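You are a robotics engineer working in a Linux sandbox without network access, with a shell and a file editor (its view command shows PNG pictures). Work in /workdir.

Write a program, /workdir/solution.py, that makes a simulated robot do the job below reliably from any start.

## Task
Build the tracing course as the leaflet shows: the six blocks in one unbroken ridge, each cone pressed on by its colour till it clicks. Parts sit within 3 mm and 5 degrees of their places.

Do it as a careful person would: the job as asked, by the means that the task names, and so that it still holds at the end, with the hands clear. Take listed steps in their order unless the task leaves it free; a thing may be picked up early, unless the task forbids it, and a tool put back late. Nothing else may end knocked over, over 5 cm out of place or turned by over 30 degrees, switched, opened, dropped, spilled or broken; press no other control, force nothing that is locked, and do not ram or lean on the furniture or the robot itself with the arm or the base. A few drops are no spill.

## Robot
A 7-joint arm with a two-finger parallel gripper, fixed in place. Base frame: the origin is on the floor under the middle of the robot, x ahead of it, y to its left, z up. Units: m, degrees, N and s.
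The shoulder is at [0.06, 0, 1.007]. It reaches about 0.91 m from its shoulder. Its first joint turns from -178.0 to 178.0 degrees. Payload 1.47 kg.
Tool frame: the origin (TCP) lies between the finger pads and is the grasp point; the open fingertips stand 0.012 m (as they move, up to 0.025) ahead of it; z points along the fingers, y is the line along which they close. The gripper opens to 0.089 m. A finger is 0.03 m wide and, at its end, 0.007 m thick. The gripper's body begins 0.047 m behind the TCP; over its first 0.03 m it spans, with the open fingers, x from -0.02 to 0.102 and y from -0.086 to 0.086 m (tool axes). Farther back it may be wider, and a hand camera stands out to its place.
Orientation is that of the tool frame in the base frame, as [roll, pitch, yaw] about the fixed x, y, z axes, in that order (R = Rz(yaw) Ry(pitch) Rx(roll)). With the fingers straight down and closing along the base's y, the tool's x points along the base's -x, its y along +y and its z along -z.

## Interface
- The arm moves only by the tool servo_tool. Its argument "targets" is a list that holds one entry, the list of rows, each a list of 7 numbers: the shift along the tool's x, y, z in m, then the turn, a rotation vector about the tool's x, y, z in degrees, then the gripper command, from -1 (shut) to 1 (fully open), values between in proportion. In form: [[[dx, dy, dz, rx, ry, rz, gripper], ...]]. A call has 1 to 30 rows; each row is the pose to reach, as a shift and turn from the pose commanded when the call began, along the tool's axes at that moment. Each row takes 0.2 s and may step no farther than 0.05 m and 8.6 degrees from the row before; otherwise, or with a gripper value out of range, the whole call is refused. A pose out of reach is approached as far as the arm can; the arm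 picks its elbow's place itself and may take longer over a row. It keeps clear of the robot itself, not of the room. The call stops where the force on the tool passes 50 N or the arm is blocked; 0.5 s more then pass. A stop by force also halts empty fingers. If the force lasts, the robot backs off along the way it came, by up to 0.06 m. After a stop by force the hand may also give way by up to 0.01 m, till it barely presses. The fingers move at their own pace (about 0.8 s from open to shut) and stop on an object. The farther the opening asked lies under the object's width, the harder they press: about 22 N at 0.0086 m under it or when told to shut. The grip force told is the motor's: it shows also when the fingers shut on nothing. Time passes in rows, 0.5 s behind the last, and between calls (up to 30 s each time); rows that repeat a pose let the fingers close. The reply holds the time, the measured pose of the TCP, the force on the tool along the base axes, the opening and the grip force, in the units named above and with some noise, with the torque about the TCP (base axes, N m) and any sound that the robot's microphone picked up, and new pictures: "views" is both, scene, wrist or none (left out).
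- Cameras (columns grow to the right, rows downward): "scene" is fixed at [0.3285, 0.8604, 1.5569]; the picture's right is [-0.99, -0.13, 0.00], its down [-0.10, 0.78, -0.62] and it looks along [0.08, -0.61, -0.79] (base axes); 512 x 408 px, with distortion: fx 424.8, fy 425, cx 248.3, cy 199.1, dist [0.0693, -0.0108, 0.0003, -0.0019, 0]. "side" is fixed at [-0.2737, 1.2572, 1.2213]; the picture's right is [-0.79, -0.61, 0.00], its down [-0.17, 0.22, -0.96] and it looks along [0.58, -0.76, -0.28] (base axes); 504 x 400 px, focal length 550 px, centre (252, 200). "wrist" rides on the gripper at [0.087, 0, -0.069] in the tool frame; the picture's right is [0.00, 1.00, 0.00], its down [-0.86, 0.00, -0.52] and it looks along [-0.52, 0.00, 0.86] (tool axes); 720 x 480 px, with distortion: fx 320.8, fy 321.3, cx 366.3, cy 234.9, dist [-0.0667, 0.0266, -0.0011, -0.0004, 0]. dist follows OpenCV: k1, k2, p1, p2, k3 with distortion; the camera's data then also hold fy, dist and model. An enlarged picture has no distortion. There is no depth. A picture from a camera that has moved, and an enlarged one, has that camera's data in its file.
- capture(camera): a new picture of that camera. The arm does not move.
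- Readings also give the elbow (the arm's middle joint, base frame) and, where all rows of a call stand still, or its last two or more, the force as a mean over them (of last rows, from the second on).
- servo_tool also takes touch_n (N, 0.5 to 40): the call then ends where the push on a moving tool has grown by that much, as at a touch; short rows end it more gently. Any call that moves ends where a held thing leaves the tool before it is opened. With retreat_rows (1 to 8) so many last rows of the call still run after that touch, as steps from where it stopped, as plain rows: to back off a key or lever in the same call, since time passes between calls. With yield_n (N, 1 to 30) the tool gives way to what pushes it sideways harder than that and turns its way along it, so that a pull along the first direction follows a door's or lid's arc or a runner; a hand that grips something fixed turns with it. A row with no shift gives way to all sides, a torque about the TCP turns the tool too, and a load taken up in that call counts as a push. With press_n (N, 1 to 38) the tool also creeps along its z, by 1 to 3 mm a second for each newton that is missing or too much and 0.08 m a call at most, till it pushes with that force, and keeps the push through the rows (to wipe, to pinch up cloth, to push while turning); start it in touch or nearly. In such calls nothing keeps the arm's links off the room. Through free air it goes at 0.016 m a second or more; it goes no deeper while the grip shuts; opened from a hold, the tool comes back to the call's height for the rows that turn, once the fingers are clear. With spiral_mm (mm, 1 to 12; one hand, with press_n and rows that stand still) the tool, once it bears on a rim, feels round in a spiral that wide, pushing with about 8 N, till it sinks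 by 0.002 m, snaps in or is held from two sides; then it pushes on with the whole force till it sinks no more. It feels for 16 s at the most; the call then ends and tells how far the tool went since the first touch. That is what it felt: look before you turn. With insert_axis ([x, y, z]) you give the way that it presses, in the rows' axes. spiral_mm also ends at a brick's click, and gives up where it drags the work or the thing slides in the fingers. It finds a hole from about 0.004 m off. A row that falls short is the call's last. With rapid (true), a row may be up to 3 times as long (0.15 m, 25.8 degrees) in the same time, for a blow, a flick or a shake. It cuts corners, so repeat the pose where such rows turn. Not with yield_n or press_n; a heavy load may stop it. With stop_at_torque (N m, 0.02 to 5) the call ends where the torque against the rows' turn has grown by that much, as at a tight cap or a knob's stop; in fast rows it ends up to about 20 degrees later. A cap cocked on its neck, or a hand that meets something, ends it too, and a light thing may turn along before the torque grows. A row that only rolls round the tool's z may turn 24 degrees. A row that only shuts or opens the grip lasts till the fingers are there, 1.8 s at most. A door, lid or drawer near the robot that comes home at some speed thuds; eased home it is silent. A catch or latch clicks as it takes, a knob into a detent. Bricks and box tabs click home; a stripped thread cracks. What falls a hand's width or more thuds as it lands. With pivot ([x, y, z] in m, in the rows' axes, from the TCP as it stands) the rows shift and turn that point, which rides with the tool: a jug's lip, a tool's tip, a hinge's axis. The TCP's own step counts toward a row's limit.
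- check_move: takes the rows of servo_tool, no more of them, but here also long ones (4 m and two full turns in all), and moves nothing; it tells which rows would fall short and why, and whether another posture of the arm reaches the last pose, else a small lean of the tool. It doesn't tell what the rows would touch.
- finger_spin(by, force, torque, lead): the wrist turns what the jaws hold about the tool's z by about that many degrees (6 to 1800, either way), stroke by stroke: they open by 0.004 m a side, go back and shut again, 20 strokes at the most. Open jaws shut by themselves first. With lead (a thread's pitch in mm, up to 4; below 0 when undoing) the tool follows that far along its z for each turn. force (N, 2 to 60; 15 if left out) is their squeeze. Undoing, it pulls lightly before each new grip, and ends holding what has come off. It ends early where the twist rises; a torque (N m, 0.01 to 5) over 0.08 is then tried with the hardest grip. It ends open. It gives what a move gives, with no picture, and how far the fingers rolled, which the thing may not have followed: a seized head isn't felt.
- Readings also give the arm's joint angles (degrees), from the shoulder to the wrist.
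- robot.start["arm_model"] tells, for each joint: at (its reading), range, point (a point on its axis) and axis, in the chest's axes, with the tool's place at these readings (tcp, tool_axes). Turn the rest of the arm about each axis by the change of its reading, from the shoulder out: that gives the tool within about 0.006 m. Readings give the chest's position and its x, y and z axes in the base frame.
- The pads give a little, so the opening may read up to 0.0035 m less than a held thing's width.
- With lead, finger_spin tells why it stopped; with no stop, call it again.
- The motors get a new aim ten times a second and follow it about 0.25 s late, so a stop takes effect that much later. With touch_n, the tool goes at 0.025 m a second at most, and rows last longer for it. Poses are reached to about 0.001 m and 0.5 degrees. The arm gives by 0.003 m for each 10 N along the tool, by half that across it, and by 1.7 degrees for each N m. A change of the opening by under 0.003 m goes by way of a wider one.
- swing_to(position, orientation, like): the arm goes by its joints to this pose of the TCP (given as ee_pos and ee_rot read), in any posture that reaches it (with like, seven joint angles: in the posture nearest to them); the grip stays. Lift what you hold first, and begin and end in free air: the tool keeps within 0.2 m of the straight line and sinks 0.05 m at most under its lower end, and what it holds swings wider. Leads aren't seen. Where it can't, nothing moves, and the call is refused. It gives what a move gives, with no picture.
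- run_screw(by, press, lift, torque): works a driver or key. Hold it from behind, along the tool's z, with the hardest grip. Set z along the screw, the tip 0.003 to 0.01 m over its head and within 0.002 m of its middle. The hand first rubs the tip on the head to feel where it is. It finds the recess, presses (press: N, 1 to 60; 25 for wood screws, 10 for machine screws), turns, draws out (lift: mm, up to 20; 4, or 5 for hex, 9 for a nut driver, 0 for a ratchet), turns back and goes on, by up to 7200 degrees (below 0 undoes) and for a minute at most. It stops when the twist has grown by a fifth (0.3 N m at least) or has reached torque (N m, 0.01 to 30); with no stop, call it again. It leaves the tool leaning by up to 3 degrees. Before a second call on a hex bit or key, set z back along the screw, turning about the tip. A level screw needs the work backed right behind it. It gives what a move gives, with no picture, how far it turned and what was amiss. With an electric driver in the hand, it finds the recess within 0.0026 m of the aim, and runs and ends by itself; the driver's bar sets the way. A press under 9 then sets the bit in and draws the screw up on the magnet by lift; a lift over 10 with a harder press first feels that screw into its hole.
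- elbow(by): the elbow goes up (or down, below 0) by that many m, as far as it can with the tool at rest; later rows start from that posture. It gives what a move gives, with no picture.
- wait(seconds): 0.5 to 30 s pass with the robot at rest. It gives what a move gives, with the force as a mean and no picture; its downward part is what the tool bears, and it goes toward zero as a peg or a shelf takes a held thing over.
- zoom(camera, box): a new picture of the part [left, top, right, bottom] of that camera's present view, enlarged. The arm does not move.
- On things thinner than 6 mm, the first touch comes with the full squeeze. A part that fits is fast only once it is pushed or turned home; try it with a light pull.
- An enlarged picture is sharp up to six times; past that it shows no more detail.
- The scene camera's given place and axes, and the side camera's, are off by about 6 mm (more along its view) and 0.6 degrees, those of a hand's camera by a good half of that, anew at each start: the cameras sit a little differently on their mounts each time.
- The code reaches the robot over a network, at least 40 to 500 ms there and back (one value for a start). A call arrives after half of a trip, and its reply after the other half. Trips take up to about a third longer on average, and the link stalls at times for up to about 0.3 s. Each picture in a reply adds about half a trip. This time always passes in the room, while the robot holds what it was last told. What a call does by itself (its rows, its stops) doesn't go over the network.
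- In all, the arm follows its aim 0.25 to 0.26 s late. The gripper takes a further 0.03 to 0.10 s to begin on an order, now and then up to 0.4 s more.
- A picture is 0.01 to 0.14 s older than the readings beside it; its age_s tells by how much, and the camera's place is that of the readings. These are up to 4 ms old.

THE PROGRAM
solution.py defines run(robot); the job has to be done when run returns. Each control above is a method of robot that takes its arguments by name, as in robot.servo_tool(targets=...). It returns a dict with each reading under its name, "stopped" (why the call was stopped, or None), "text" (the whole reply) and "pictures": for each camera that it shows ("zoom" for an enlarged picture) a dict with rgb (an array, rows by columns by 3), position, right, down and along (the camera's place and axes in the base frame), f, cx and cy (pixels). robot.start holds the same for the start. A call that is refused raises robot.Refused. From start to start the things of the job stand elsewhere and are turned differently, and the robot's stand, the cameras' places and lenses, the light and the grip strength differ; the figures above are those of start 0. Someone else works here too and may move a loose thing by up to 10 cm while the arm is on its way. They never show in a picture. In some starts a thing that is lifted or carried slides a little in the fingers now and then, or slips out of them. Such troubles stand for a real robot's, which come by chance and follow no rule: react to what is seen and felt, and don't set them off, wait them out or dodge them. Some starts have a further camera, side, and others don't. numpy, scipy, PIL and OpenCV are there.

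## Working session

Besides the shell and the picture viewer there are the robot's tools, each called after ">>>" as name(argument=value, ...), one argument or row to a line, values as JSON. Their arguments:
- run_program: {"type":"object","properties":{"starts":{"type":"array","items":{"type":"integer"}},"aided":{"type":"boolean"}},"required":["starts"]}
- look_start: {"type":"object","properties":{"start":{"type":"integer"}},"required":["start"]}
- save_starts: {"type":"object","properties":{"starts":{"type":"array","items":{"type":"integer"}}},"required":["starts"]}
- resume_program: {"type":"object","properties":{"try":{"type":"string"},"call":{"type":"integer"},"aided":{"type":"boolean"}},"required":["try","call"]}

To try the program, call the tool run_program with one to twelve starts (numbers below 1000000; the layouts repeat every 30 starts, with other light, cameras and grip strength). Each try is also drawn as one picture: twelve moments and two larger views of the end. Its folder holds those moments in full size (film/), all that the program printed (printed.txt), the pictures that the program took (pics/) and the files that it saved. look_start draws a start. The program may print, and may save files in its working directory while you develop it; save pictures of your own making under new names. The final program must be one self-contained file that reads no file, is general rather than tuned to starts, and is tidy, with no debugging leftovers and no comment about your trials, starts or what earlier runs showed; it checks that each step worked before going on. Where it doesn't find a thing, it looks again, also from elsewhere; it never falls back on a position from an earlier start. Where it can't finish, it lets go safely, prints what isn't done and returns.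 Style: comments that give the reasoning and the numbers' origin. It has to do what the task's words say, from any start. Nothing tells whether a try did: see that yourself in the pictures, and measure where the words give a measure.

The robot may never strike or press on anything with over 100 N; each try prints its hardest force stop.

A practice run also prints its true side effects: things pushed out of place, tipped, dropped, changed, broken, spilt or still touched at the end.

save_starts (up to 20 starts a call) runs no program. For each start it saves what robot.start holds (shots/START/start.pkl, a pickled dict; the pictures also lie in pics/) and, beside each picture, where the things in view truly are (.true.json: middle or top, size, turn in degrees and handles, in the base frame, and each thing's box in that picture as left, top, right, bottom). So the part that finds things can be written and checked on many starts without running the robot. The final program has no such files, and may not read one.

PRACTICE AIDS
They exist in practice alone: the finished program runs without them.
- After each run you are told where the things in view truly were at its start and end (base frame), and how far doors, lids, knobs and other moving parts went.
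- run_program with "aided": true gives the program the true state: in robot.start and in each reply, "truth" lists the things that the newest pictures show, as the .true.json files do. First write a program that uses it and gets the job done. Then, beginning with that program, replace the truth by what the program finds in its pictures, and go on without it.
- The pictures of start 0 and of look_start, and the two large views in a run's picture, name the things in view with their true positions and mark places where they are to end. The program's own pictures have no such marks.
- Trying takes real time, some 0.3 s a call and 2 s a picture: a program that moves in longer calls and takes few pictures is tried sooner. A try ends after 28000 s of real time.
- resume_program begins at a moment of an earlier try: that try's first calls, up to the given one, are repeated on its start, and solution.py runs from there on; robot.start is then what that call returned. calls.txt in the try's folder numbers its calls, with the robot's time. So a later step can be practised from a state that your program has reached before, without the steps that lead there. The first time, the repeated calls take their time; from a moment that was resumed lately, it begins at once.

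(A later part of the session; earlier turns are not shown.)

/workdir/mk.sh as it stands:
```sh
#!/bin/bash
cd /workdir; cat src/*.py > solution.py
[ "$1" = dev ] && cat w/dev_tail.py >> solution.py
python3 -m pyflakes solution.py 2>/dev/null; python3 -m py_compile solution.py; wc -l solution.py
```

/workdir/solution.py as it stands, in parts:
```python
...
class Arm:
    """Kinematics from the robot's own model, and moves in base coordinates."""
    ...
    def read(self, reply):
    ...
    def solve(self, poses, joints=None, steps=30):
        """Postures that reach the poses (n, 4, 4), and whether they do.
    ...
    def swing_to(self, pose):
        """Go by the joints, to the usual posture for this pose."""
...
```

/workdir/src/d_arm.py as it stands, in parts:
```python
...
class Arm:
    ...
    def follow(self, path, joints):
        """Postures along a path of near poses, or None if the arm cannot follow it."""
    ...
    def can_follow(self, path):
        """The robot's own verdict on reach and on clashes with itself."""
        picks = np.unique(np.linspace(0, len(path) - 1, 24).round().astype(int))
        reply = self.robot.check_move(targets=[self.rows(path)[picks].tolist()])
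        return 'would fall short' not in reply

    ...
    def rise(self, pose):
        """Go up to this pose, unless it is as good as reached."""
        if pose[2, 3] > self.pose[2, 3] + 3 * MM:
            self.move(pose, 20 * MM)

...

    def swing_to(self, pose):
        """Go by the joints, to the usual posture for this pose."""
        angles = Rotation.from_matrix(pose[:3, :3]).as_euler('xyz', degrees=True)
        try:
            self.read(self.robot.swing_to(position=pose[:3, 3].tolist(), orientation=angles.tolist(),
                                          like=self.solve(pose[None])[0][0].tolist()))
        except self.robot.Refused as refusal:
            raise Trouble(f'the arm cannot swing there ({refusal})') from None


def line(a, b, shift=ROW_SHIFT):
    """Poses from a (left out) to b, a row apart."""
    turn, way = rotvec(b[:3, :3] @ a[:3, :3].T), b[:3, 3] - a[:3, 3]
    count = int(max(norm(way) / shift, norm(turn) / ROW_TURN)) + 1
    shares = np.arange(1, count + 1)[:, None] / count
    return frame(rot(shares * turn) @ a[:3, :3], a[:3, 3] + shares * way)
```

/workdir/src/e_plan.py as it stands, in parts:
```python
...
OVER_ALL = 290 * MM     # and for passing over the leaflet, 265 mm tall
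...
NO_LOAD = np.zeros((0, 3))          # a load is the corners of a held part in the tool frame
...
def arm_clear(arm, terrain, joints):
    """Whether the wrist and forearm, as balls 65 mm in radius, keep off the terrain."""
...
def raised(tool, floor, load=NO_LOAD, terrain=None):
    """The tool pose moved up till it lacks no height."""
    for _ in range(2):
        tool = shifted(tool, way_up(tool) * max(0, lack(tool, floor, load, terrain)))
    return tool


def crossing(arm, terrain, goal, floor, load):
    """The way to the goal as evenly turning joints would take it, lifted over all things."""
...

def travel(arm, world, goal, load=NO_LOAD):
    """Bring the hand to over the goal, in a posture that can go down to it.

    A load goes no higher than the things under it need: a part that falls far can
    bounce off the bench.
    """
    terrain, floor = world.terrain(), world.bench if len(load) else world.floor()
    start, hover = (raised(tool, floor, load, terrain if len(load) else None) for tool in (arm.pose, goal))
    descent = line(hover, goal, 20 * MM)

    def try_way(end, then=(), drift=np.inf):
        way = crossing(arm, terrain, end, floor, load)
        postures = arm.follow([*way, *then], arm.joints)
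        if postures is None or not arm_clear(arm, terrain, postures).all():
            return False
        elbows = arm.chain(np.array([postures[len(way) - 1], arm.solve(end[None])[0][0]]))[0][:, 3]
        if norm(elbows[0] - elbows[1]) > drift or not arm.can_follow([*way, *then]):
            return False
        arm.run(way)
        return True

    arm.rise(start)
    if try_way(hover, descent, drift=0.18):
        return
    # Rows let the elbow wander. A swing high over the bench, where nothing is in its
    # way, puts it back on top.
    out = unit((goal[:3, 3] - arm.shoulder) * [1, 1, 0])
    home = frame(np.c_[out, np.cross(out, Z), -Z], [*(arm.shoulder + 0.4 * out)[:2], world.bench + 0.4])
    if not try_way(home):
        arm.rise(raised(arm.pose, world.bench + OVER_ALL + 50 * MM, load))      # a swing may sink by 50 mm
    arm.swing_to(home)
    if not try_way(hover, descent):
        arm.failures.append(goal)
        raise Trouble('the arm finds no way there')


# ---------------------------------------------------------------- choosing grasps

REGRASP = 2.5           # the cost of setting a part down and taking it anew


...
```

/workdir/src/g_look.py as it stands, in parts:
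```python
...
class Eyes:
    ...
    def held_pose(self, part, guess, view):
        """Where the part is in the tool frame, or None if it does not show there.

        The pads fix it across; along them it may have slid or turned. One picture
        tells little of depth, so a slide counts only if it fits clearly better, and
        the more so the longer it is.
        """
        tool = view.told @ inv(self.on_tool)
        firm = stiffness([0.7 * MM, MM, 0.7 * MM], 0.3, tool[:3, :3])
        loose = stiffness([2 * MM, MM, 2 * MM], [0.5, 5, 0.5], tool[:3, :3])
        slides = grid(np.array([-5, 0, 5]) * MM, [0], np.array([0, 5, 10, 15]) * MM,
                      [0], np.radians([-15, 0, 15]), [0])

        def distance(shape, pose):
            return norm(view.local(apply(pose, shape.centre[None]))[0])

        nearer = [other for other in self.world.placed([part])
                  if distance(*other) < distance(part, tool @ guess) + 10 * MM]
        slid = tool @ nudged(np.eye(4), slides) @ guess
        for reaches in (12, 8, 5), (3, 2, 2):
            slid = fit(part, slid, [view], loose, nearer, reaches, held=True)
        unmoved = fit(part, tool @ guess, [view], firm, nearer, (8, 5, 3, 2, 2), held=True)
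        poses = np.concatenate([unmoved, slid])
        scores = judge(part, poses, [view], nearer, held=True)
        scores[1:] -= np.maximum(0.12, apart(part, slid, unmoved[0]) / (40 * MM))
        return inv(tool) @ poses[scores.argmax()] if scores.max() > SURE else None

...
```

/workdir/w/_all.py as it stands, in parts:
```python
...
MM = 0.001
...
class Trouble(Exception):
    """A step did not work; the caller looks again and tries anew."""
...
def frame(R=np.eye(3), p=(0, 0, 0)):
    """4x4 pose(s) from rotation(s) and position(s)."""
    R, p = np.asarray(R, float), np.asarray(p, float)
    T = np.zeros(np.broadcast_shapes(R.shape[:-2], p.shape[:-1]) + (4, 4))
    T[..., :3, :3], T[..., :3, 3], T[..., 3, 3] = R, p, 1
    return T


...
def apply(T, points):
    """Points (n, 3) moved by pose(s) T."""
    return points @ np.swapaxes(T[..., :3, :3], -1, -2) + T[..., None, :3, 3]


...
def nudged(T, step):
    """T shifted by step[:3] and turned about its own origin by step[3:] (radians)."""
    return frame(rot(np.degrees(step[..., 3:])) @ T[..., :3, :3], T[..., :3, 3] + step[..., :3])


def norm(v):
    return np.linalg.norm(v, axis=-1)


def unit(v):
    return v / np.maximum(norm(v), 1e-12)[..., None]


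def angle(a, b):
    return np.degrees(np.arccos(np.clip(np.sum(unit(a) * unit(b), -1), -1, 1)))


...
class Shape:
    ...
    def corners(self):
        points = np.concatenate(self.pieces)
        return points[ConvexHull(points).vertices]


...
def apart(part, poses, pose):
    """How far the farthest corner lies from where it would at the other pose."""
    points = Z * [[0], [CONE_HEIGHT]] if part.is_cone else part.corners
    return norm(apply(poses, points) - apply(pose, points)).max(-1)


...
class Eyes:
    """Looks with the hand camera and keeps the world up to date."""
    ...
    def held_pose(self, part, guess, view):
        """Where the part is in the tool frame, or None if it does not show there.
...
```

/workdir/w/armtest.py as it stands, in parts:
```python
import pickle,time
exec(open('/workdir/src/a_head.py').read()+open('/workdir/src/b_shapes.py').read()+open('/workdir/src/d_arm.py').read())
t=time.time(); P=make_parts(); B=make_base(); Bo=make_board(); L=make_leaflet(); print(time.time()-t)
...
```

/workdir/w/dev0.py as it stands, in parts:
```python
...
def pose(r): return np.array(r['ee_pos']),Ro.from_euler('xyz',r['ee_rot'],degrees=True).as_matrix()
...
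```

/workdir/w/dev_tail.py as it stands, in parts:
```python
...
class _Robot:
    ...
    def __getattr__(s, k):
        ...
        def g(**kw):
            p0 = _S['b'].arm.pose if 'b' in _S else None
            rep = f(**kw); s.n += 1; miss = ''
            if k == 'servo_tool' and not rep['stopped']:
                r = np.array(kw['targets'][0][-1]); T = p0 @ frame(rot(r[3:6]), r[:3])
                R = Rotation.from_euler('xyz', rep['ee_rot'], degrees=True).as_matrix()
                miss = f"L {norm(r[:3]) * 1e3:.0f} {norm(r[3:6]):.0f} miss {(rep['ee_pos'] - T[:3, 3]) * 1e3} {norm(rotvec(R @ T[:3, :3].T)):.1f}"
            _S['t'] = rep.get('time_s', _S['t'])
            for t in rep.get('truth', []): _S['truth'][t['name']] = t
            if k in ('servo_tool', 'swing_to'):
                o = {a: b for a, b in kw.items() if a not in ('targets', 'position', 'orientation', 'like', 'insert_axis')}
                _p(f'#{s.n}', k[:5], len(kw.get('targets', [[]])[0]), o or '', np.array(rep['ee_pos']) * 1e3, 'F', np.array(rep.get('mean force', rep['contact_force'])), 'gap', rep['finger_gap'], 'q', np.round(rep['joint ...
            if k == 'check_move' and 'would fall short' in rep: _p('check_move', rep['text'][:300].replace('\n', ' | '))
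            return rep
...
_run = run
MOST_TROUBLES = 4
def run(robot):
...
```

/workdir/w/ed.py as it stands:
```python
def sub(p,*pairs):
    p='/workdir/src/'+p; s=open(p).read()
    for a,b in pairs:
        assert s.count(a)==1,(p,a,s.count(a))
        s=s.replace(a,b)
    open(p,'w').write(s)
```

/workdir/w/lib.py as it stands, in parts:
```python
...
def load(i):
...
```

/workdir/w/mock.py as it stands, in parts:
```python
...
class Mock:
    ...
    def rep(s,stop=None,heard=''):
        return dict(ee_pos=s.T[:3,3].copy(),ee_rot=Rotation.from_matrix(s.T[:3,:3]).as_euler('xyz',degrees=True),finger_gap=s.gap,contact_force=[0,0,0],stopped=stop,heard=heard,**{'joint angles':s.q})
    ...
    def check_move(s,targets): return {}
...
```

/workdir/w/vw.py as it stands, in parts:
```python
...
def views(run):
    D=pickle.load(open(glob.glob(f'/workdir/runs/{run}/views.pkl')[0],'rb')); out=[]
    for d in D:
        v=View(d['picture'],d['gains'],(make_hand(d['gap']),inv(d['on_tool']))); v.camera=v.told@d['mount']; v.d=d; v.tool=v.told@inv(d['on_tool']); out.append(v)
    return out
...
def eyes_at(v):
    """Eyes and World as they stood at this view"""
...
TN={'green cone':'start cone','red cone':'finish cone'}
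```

```bash
cd /workdir/w && cat > t24.py <<'E'
from vw import *
import builtins
rng=np.random.default_rng(0); out=[]
G=Eyes.held_pose.__globals__; J=G['judge']; cap={}
def spy(part,poses,views,others,held=False):
    s=J(part,poses,views,others,held); cap['p']=poses.copy(); cap['s']=s.copy()
    L=part.line; part.line=L[:0]; cap['s0']=J(part,poses,views,others,held); part.line=L
    return s
G['judge']=spy
for run in sys.argv[2:]:
    V=views(run)
    for i,v in enumerate(V):
        if not v.d['held']: continue
        e,w,P=eyes_at(v); c=P[v.d['held'][0]]; g=v.d['held'][1]; t=v.d['truth'][TN.get(c.name,c.name)]
        h=e.held_pose(c,g,v)
        if h is None: continue
        def rec(kind,ref):
            p=cap['p']; cen=apply(p,(c.corners.max(0)+c.corners.min(0))[None]/2)[:,0]
            out.append(dict(run=run,i=i,name=c.name,kind=kind,s=cap['s'],s0=cap['s0'],d=apart(c,p,p[0]),e=apart(c,p,v.tool@ref),ec=norm(cen-t['centre']),et=angle(p[:,:3,2],Z)-t['tilt']))
        rec('real',h)
        for k in range(2):
            s=np.r_[rng.uniform(-3,3)*MM,0,-rng.uniform(0,7)*MM,0,np.radians(rng.uniform(-8,8)),0]
            e.held_pose(c,nudged(np.eye(4),s)@h,v); rec('synth',h)
pickle.dump(out,open(sys.argv[1],'wb'))
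E
export OMP_NUM_THREADS=1 OPENBLAS_NUM_THREADS=1; (python3 t24.py h1.pkl 017_start4 017_start1 017_start11 017_start16 016_start0 016_start2 > o1 2>&1 & python3 t24.py h2.pkl 017_start22 017_start23 017_start24 017_start25 016_start7 016_start12 > o2 2>&1; wait); cat o1 o2
cat > t25.py <<'E'
import pickle, numpy as np
R=pickle.load(open('h1.pkl','rb'))+pickle.load(open('h2.pkl','rb'))
def ev(name,f):
    o=[]
    for kind in 'real','synth':
        e=[];t=[]
        for r in R:
            if r['kind']!=kind: continue
            s=f(r); k=s.argmax(); e.append(r['ec'][k]*1e3); t.append(abs(r['et'][k]))
        e=np.array(e);t=np.array(t); o.append(f"{kind} n{len(e)} mean {e.mean():.2f} >3:{(e>3).sum()} >5:{(e>5).sum()} tilt>3:{(t>3).sum()} >6:{(t>6).sum()}")
    print(f'{name:28s}',' | '.join(o))
def pen(r,a,b,key='s'):
    s=r[key].copy(); s[1:]-=np.maximum(a,r['d'][1:]/b); return s
for key in 's','s0':
  for a,b in (.12,9),(.12,.04),(.12,.08),(.06,.08),(.06,.04),(.03,.08),(.03,.15),(0,.08):
    ev(f'{key} {a} {b}',lambda r:pen(r,a,b,key))
for a,b in (.12,9),(.06,.08),(.03,.08),(.06,.15):
    ev(f'mix {a} {b}',lambda r:(pen(r,a,b,'s')+pen(r,a,b,'s0'))/2)
E
python3 t25.py
```

```text
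s 0.12 9                     real n208 mean 1.59 >3:7 >5:2 tilt>3:4 >6:2 | synth n416 mean 1.96 >3:45 >5:14 tilt>3:63 >6:25
s 0.12 0.04                  real n208 mean 1.55 >3:6 >5:1 tilt>3:4 >6:1 | synth n416 mean 1.89 >3:38 >5:10 tilt>3:59 >6:21
s 0.12 0.08                  real n208 mean 1.56 >3:6 >5:1 tilt>3:3 >6:1 | synth n416 mean 1.87 >3:38 >5:7 tilt>3:56 >6:18
s 0.06 0.08                  real n208 mean 1.56 >3:6 >5:1 tilt>3:3 >6:1 | synth n416 mean 1.88 >3:38 >5:7 tilt>3:49 >6:18
s 0.06 0.04                  real n208 mean 1.56 >3:6 >5:1 tilt>3:4 >6:1 | synth n416 mean 1.89 >3:38 >5:10 tilt>3:54 >6:20
s 0.03 0.08                  real n208 mean 1.58 >3:6 >5:1 tilt>3:3 >6:1 | synth n416 mean 1.87 >3:38 >5:7 tilt>3:46 >6:17
s 0.03 0.15                  real n208 mean 1.63 >3:8 >5:2 tilt>3:7 >6:3 | synth n416 mean 1.87 >3:39 >5:7 tilt>3:43 >6:17
s 0 0.08                     real n208 mean 1.60 >3:7 >5:1 tilt>3:3 >6:1 | synth n416 mean 1.86 >3:38 >5:7 tilt>3:47 >6:17
s0 0.12 9                    real n208 mean 1.55 >3:6 >5:1 tilt>3:4 >6:2 | synth n416 mean 1.88 >3:40 >5:6 tilt>3:79 >6:23
s0 0.12 0.04                 real n208 mean 1.62 >3:7 >5:3 tilt>3:6 >6:3 | synth n416 mean 1.93 >3:42 >5:12 tilt>3:79 >6:25
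s0 0.12 0.08                 real n208 mean 1.55 >3:6 >5:1 tilt>3:4 >6:2 | synth n416 mean 1.89 >3:40 >5:7 tilt>3:77 >6:22
s0 0.06 0.08                 real n208 mean 1.54 >3:5 >5:1 tilt>3:4 >6:2 | synth n416 mean 1.88 >3:38 >5:8 tilt>3:61 >6:18
s0 0.06 0.04                 real n208 mean 1.61 >3:6 >5:3 tilt>3:6 >6:3 | synth n416 mean 1.94 >3:42 >5:13 tilt>3:71 >6:22
s0 0.03 0.08                 real n208 mean 1.57 >3:5 >5:1 tilt>3:5 >6:3 | synth n416 mean 1.87 >3:39 >5:8 tilt>3:57 >6:18
s0 0.03 0.15                 real n208 mean 1.60 >3:7 >5:1 tilt>3:10 >6:4 | synth n416 mean 1.88 >3:42 >5:7 tilt>3:57 >6:16
s0 0 0.08                    real n208 mean 1.59 >3:5 >5:1 tilt>3:5 >6:3 | synth n416 mean 1.87 >3:40 >5:8 tilt>3:60 >6:18
mix 0.12 9                   real n208 mean 1.55 >3:6 >5:1 tilt>3:3 >6:1 | synth n416 mean 1.89 >3:41 >5:8 tilt>3:64 >6:18
mix 0.06 0.08                real n208 mean 1.55 >3:5 >5:1 tilt>3:3 >6:1 | synth n416 mean 1.87 >3:38 >5:7 tilt>3:49 >6:15
mix 0.03 0.08                real n208 mean 1.57 >3:6 >5:1 tilt>3:3 >6:1 | synth n416 mean 1.86 >3:38 >5:7 tilt>3:46 >6:14
mix 0.06 0.15                real n208 mean 1.57 >3:6 >5:1 tilt>3:3 >6:1 | synth n416 mean 1.86 >3:37 >5:6 tilt>3:47 >6:13
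```

```bash
cd /workdir/w && python3 - <<'E'
from ed import sub
sub('g_look.py',("np.maximum(0.12, apart(part, slid, unmoved[0]) / (40 * MM))","np.maximum(0.06, apart(part, slid, unmoved[0]) / (80 * MM))"))
E
cd /workdir && cat src/*.py > solution.py && cat >> solution.py <<'E'

def run(robot):
    arm = Arm(robot, print)
    print(arm.joints, arm.pose[:3,3], robot.start['elbow'], robot.start['time_s'])
    for by in 0.3, 0.3:
        try:
            r = robot.elbow(by=by); arm.read(r); print(r['text'][:600].replace('\n',' | '))
        except robot.Refused as e: print('refused', e)
    print('usual', arm.solve(arm.pose[None])[0][0].round())
    arm.grip = -1
    try:
        arm.swing_to(arm.pose); print(arm.joints)
    except Trouble as t: print(t)
E
```

```text
(no output)
```

>>> resume_program(
  try="017_start4",
  call=40,
)

```text
start 4: the program ran to its end; ended at 106 s after 3 calls; force stops 0; side effects: course ramp is still touched; picture: runs/018_start4/film.png
truly, at the start (base frame, m): course base middle [0.35, -0.35, 0.763], turned -180.0 degrees; ramp block middle [0.159, -0.312, 0.751], turned -93.0 degrees; arch block middle [0.392, -0.455, 0.775], turned -172.0 degrees; step block middle [0.572, -0.335, 0.751], turned 131.0 degrees; hollow block middle [0.162, -0.487, 0.77], turned 177.0 degrees; peak block middle [0.392, -0.242, 0.781], turned 6.0 degrees; wave block middle [0.254, -0.492, 0.769], turned -60.0 degrees; start cone middle [0.459, -0.438, 0.774], turned 97.0 degrees; finish cone middle [0.316, -0.2, 0.774], turned 0.0 degrees; course kit board middle [0.35, -0.35, 0.746], turned -180.0 degrees
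truly, at the end (base frame, m): course base middle [0.35, -0.35, 0.763], turned -180.0 degrees; ramp block middle [0.417, -0.178, 1.11], turned 63.0 degrees; arch block middle [0.392, -0.455, 0.775], turned -172.0 degrees; step block middle [0.572, -0.335, 0.751], turned 131.0 degrees; hollow block middle [0.162, -0.487, 0.77], turned 177.0 degrees; peak block middle [0.392, -0.242, 0.781], turned 6.0 degrees; wave block middle [0.254, -0.492, 0.769], turned -60.0 degrees; start cone middle [0.459, -0.438, 0.774], turned 97.0 degrees; finish cone middle [0.316, -0.2, 0.774], turned 0.0 degrees; course kit board middle [0.35, -0.35, 0.746], turned -180.0 degrees
[  75.6   32.2 -125.4  101.2   25.9   97.5  -24.2] [ 0.4184 -0.178   1.1409] [0.1348, 0.1157, 1.2694] 104.0
time_s: 105.4 | ee_pos: [0.418, -0.1779, 1.1408] | ee_rot: [179.8, -0.3, -26.4] | contact_force: [0.3, 0.5, 1.0] | torque: [-0.02, -0.01, 0.0] | finger_gap: 0.0343 | grasp_force: 25.8 | joint angles: [109.6, 17.7, -144.5, 102.6, 10.0, 91.7, -9.5] | elbow: [0.0706, 0.0578, 1.2982] | out of reach, approached as far as the arm can: row 1 | chest position: [-0.0001, 0.0001, 1.0071] | chest axes: [[1.0, 0.0, 0.0], [0.0, 1.0, 0.0], [0.0, 0.0, 1.0]]
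time_s: 106.3 | ee_pos: [0.4179, -0.1778, 1.1406] | ee_rot: [179.7, -0.3, -26.4] | contact_force: [0.4, -0.1, -0.6] | torque: [0.0, -0.04, 0.02] | finger_gap: 0.0343 | grasp_force: 25.8 | joint angles: [109.5, 17.8, -144.4, 102.7, 10.0, 91.6, -9.5] | elbow: [0.0706, 0.0578, 1.2982] | out of reach, approached as far as the arm can: row 1 | chest position: [-0.0001, 0.0001, 1.0071] | chest axes: [[1.0, 0.0, 0.0], [0.0, 1.0, 0.0], [0.0, 0.0, 1.0]]
usual [-26. -14.   0. 103.  -0.  91.   0.]
the arm cannot swing there (it found no way there; nothing moved)
```

>>> resume_program(
  try="017_start4",
  call=31,
)

```text
start 4: the program ran to its end; ended at 92 s after 3 calls; force stops 0; side effects: none; picture: runs/019_start4/film.png
truly, at the start (base frame, m): course base middle [0.35, -0.35, 0.763], turned -180.0 degrees; ramp block middle [0.159, -0.312, 0.751], turned -93.0 degrees; arch block middle [0.392, -0.455, 0.775], turned -172.0 degrees; step block middle [0.572, -0.335, 0.751], turned 131.0 degrees; hollow block middle [0.162, -0.487, 0.77], turned 177.0 degrees; peak block middle [0.392, -0.242, 0.781], turned 6.0 degrees; wave block middle [0.254, -0.492, 0.769], turned -60.0 degrees; start cone middle [0.459, -0.438, 0.774], turned 97.0 degrees; finish cone middle [0.316, -0.2, 0.774], turned 0.0 degrees; course kit board middle [0.35, -0.35, 0.746], turned -180.0 degrees
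truly, at the end (base frame, m): course base middle [0.35, -0.35, 0.763], turned -180.0 degrees; ramp block middle [0.159, -0.312, 0.751], turned -93.0 degrees; arch block middle [0.392, -0.455, 0.775], turned -172.0 degrees; step block middle [0.572, -0.335, 0.751], turned 131.0 degrees; hollow block middle [0.162, -0.487, 0.77], turned 177.0 degrees; peak block middle [0.392, -0.242, 0.781], turned 6.0 degrees; wave block middle [0.254, -0.492, 0.769], turned -60.0 degrees; start cone middle [0.459, -0.438, 0.774], turned 97.0 degrees; finish cone middle [0.316, -0.2, 0.774], turned 0.0 degrees; course kit board middle [0.35, -0.35, 0.746], turned -180.0 degrees; green t-shirt middle [-0.193, -0.54, 0.765]; course leaflet middle [0.428, -0.655, 0.873], turned -175.0 degrees
[  36.6   37.8 -124.1  153.9   57.7   65.8   56. ] [ 0.1481 -0.3118  0.8697] [0.2118, 0.0587, 1.2554] 86.0
time_s: 87.3 | ee_pos: [0.1481, -0.3115, 0.8693] | ee_rot: [179.9, 20.0, 176.8] | contact_force: [0.2, 0.7, 1.0] | torque: [-0.03, -0.01, 0.0] | finger_gap: 0.0435 | grasp_force: 0.0 | joint angles: [66.5, 24.1, -151.1, 156.1, 41.7, 51.2, 68.1] | elbow: [0.1126, 0.0628, 1.2922] | out of reach, approached as far as the arm can: row 1 | chest position: [-0.0001, 0.0001, 1.0071] | chest axes: [[1.0, 0.0, 0.0], [0.0, 1.0, 0.0], [0.0, 0.0, 1.0]]
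time_s: 88.3 | ee_pos: [0.148, -0.3118, 0.8697] | ee_rot: [179.9, 20.0, 176.8] | contact_force: [0.4, -0.1, -0.4] | torque: [0.0, -0.04, 0.02] | finger_gap: 0.0435 | grasp_force: 0.0 | joint angles: [66.4, 24.2, -151.0, 156.1, 41.8, 51.2, 68.1] | elbow: [0.1145, 0.0614, 1.293] | out of reach, approached as far as the arm can: row 1 | chest position: [-0.0001, 0.0001, 1.0071] | chest axes: [[1.0, 0.0, 0.0], [0.0, 1.0, 0.0], [0.0, 0.0, 1.0]]
usual [-82. -22.  -3. 158.  27.  44.  79.]
[-80.5 -21.7  -3.9 157.5  26.6  44.2  79.6]
```

```bash
cd /workdir/w && python3 - <<'E'
from ed import sub
sub('d_arm.py',("""    def swing_to(self, pose):
        \"\"\"Go by the joints, to the usual posture for this pose.\"\"\"
        angles = Rotation.from_matrix(pose[:3, :3]).as_euler('xyz', degrees=True)
        try:
            self.read(self.robot.swing_to(position=pose[:3, 3].tolist(), orientation=angles.tolist(),
                                          like=self.solve(pose[None])[0][0].tolist()))
        except self.robot.Refused as refusal:
            raise Trouble(f'the arm cannot swing there ({refusal})') from None
""","""    def lift_elbow(self):
        \"\"\"Rows let the elbow wander to one side; this puts it back on top.\"\"\"
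        if abs(self.joints[2]) > 25:
            with suppress(self.robot.Refused):
                self.read(self.robot.elbow(by=0.3))

    def swing_to(self, pose):
        \"\"\"Go by the joints to the usual posture for this pose, if the robot finds a way.\"\"\"
        angles = Rotation.from_matrix(pose[:3, :3]).as_euler('xyz', degrees=True)
        with suppress(self.robot.Refused):
            self.read(self.robot.swing_to(position=pose[:3, 3].tolist(), orientation=angles.tolist(),
                                          like=self.solve(pose[None])[0][0].tolist()))
"""))
s=open('/workdir/src/e_plan.py').read()
a=s.index("def travel("); b=s.index("# ---------------------------------------------------------------- choosing grasps")
s=s[:a]+'''def travel(arm, world, goal, load=NO_LOAD):
    """Bring the hand to over the goal, in a posture that can go down to it.

    A load goes no higher than the things under it need: a part that falls far can
    bounce off the bench. So the posture is put in order while the hand is empty.
    """
    is_empty = not len(load)
    terrain, floor = world.terrain(), world.floor() if is_empty else world.bench
    start, hover = (raised(tool, floor, load, None if is_empty else terrain) for tool in (arm.pose, goal))
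    descent = line(hover, goal, 20 * MM)

    def try_way(end, then=(), twist=np.inf):
        way = crossing(arm, terrain, end, floor, load)
        postures = arm.follow([*way, *then], arm.joints)
        if (postures is None or abs(postures[len(way) - 1, 2]) > twist
                or not arm_clear(arm, terrain, postures).all() or not arm.can_follow([*way, *then])):
            return False
        arm.run(way)
        if is_empty:
            arm.lift_elbow()
        return abs(arm.joints[2]) < twist

    arm.rise(start)
    if is_empty:
        arm.lift_elbow()
    # With its third joint past 90 degrees, the upper arm is on the way to turning over.
    if try_way(hover, descent, twist=85 if is_empty else np.inf):
        return
    # A swing high over the bench untwists the arm. At 0.47 m out the upper arm stands
    # upright, so the hand hardly moves in it.
    out = unit((goal[:3, 3] - arm.shoulder) * [1, 1, 0])
    home = frame(np.c_[out, np.cross(out, Z), -Z], [*(arm.shoulder + 0.47 * out)[:2], world.bench + 0.4])
    if not try_way(home):
        arm.rise(raised(arm.pose, world.bench + OVER_ALL + 50 * MM, load))      # a swing may sink by 50 mm
    arm.lift_elbow()
    arm.swing_to(home)
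    if not try_way(hover, descent):
        arm.failures.append(goal)
        raise Trouble('the arm finds no way there')


'''+s[b:]
open('/workdir/src/e_plan.py','w').write(s)
E
cat mock.py t14.py
```

```text
from lib import *
import lib
R=pickle.load(open('parts.pkl','rb')); F=pickle.load(open('fine.pkl','rb'))
class Mock:
    class Refused(Exception): pass
    def __init__(s,i):
        s.start=pickle.load(open(f'/workdir/shots/{i}/start.pkl','rb')); s.k=Arm(s,lambda x:0); s.q=s.k.joints.copy(); s.T=s.k.pose.copy(); s.gap=.089; s.swings=0; s.rows=0; s.calls=0; s.low=1
        s.k.low=s.k.low-3; s.k.high=s.k.high+3; s.width=0
    def rep(s,stop=None,heard=''):
        return dict(ee_pos=s.T[:3,3].copy(),ee_rot=Rotation.from_matrix(s.T[:3,:3]).as_euler('xyz',degrees=True),finger_gap=s.gap,contact_force=[0,0,0],stopped=stop,heard=heard,**{'joint angles':s.q})
    def servo_tool(s,targets,**o):
        r=np.array(targets[0]); assert len(r)<=30; s.rows+=len(r); s.calls+=1
        P=s.T@frame(rot(r[:,3:6]),r[:,:3]); prev=np.vstack([np.zeros(7),r[:-1]])
        assert norm(r[:,:3]-prev[:,:3]).max()<=.05, 'shift'
        st=norm(rotvec(rot(r[:,3:6])@np.swapaxes(rot(prev[:,3:6]),1,2))).max(); assert st<=8.6,st
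        s.vec=max(getattr(s,'vec',0),norm(r[:,3:6]-prev[:,3:6]).max())
        g=(r[-1,6]+1)/2*.089; s.gap=g if g>0 else (s.b.step.width if s.b.step and s.T[2,3]<.86 or s.b.held is not None else 0)
        for T in P:
            q=s.k.follow([T],s.q)
            if q is None: return s.rep('fell short')
            s.q=q[0]; s.T=T
        return s.rep(None,"snap" if o.get("press_n") else "")
    def check_move(s,targets): return {}
    def swing_to(s,position,orientation,like):
        s.swings+=1; s.T=frame(Rotation.from_euler('xyz',orientation,degrees=True).as_matrix(),position); s.q=np.array(like); return s.rep()
    def capture(s,camera): return {'pictures':{camera:s.start['pictures'][camera]}}
def trial(i,poses=None,fix=None):
    m=Mock(i); b=Builder(m); m.b=b; w=b.world; e=b.eyes; log=[]
    P=fix or F[i][1]; truth=poses or {p.name:R[i][p.name][0] for p in w.parts}
    e.find_kit=lambda: P[0][:3,3]
    def lf(views,mid): w.board_pose,w.base_pose,w.leaflet_pose=P; w.bench=P[0][2,3]-BOARD_THICK; log.append(f'[{len(views)}]')
    def lp(views):
        for p in w.parts:
            if p not in w.poses: w.note(p,truth[p.name])
    e.locate_fixtures=lf; e.locate_parts=lp; e.view=lambda p: None
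    e.confirm=lambda part,pose,view: pose; e.check_clear=lambda *a: None; e.held_pose=lambda p,g,v: g; e.base_pose=lambda v,h,p: w.base_pose
    def ns(world,arm,part):
        s=NS(world,arm,part); tl=lambda T: int(round(angle(T[:3,2],-Z)*(1 if T[2,0]>0 else -1))); a,c=tl(s.start@s.grasp),tl(s.end@s.grasp)
        if not s.is_seat or abs(a)>12 or abs(c)>12: log.append(f"{s.part.name.split()[0]}{'' if s.is_seat else '~'}({a},{c}{',X' if s.width>.03 else ''})")
        return s
    lib.next_step=ns; import functools
    t=time.time(); ok=False
    for _ in range(6):
        try:
            if b.build(): ok=True; break
        except Trouble as tr:
            log.append(f'<<{tr}>>')
            with suppress(Trouble): b.recover()
    print(i,'OK' if ok else 'FAIL',' '.join(log),'swings',m.swings,'rows',m.rows,'calls',m.calls,'vec %.1f'%m.vec,'t %.0f'%(time.time()-t),flush=True)
NS=next_step
if __name__=='__main__':
    for i in list(map(int,sys.argv[1:])) or range(30): trial(i)
from mock import *
import lib
def follow(self,path,joints):
    ps=[]
    for k,pose in enumerate(path):
        found,reached=self.solve(pose[None],joints[None],steps=6)
        if not reached[0] or abs(found[0]-joints).max()>40:
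            print('   follow fails',k,len(path),'reached',reached[0],joints.round(),found[0].round(),pose[:3,3],'goal',path[-1][:3,3],self.solve(path[-1][None])[0].round()); return None
        joints=found[0]; ps.append(joints)
    return np.array(ps)
Arm.follow=follow
ac=lib.arm_clear
def arm_clear(arm,t,q):
    r=ac(arm,t,q)
    if not r.all() and sys._getframe(1).f_code.co_name=='try_way': print('   not clear',np.flatnonzero(~r),len(q),q[~r][0].round(),arm.chain(q[~r][:1])[2][0,:3,3],arm.solve(arm.chain(q[~r][:1])[2])[0].round())
    return r
lib.arm_clear=arm_clear
for i in map(int,sys.argv[1:]): trial(i)
```

```bash
cd /workdir/w && python3 - <<'E'
s=open('mock.py').read()
s=s.replace("    def check_move(s,targets): return {}\n","""    def check_move(s,targets): return {}
    def elbow(s,by):
        q,ok=s.k.solve(s.T[None]); s.lifts=getattr(s,'lifts',0)+1
        if ok[0] and abs(s.q[2])<90 and abs(q[0,1])>4 and abs(q[0,6]-s.q[6])<120: s.q=q[0]
        return s.rep()
""").replace("'swings',m.swings,","'swings',m.swings,'loaded',getattr(m,'ls',0),'lifts',getattr(m,'lifts',0),").replace("s.swings+=1;","s.swings+=1; s.ls=getattr(s,'ls',0)+(s.b.held is not None);")
open('mock.py','w').write(s)
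E
export OMP_NUM_THREADS=1 OPENBLAS_NUM_THREADS=1; (timeout 570 python3 mock.py 0 1 2 3 4 5 6 7 8 9 10 11 12 13 14 > o1 2>&1 & timeout 570 python3 mock.py 15 16 17 18 19 20 21 22 23 24 25 26 27 28 29 > o2 2>&1; wait); cat o1 o2 | sed -e 's/ vec.*//' | cut -c1-220
```

```text
0 OK [5] step~(-9,30) step(60,-30) [5] swings 1 loaded 0 lifts 6 rows 1140 calls 139
1 OK [5] step~(10,10,X) step~(-40,50,X) [5] swings 0 loaded 0 lifts 10 rows 1235 calls 154
2 OK [5] red(20,19) [5] swings 0 loaded 0 lifts 13 rows 1044 calls 124
3 OK [5] green~(0,0) green(70,-20) [5] swings 0 loaded 0 lifts 2 rows 1166 calls 141
4 OK [5] ramp~(-20,70,X) step~(-40,50,X) hollow(-23,0) [5] swings 0 loaded 0 lifts 2 rows 1235 calls 152
5 OK [5] ramp~(-30,60,X) green~(30,30) green(70,-19) [5] swings 0 loaded 0 lifts 15 rows 1306 calls 154
6 OK [5] ramp~(-30,60,X) step~(0,0,X) step~(-40,50,X) [5] swings 0 loaded 0 lifts 3 rows 1288 calls 163
7 OK [5] peak(-23,-1) [5] swings 0 loaded 0 lifts 5 rows 1022 calls 125
8 OK [5] wave~(10,10,X) wave~(60,-30,X) [5] swings 0 loaded 0 lifts 5 rows 1181 calls 151
9 OK [5] peak(60,-30) [5] swings 0 loaded 0 lifts 9 rows 1004 calls 124
10 OK [5] [5] swings 0 loaded 0 lifts 3 rows 1065 calls 122
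11 OK [5] hollow~(0,0,X) hollow~(-30,60,X) green(10,13) [5] swings 0 loaded 0 lifts 12 rows 1384 calls 157
12 OK [5] step(20,20) green(20,20) [5] swings 0 loaded 0 lifts 13 rows 1048 calls 126
13 OK [5] [5] swings 0 loaded 0 lifts 2 rows 1002 calls 124
14 OK [5] [5] swings 0 loaded 0 lifts 7 rows 1039 calls 122
15 OK [5] ramp(-30,-30) arch(-30,-30) step(-20,-20) hollow~(-30,60,X) green(30,30) [5] swings 0 loaded 0 lifts 8 rows 1256 calls 143
16 OK [5] ramp~(-30,60) <<the arm finds no way there>> [5] ramp~(-20,70) step~(0,0) step~(50,-40) hollow~(0,0,X) hollow~(-30,60,X) green(20,20) [5] swings 2 loaded 0 lifts 8 rows 1636 calls 201
17 OK [5] hollow~(-40,50,X) [5] swings 0 loaded 0 lifts 3 rows 1122 calls 137
18 OK [5] [5] swings 0 loaded 0 lifts 6 rows 990 calls 122
19 OK [5] red~(50,-40) [5] swings 0 loaded 0 lifts 15 rows 1192 calls 137
20 OK [5] [5] swings 0 loaded 0 lifts 7 rows 960 calls 120
21 OK [5] step~(-20,-20) step~(50,-40) green(20,19) [5] swings 2 loaded 0 lifts 6 rows 1181 calls 148
22 OK [5] [5] swings 0 loaded 0 lifts 2 rows 1051 calls 126
23 OK [5] ramp~(-20,-20,X) ramp(70,-19,X) hollow~(50,-40,X) [5] swings 0 loaded 0 lifts 4 rows 1195 calls 150
24 OK [5] hollow~(37,-40) hollow~(-40,50) green(20,21) [5] swings 0 loaded 0 lifts 7 rows 1295 calls 151
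25 OK [5] wave~(0,0,X) wave~(60,-30,X) green~(60,30,X) green~(0,0) green(70,-20) [5] swings 0 loaded 0 lifts 12 rows 1466 calls 180
26 OK [5] step~(-9,30) step(70,-21) hollow~(0,0) hollow(70,-21) green~(0,0) green(70,-19) red(60,-31) [5] swings 0 loaded 0 lifts 5 rows 1427 calls 168
27 OK [5] ramp~(-30,60,X) [5] swings 0 loaded 0 lifts 7 rows 1103 calls 137
```

```bash
cd /workdir && sed -i 's/^MOST_TROUBLES = 4/MOST_TROUBLES = 8/' w/dev_tail.py && sed -i "s/if k in ('servo_tool', 'swing_to'):/if k in ('servo_tool', 'swing_to', 'elbow'):/" w/dev_tail.py && ./mk.sh dev
```

```text
2011 solution.py
```

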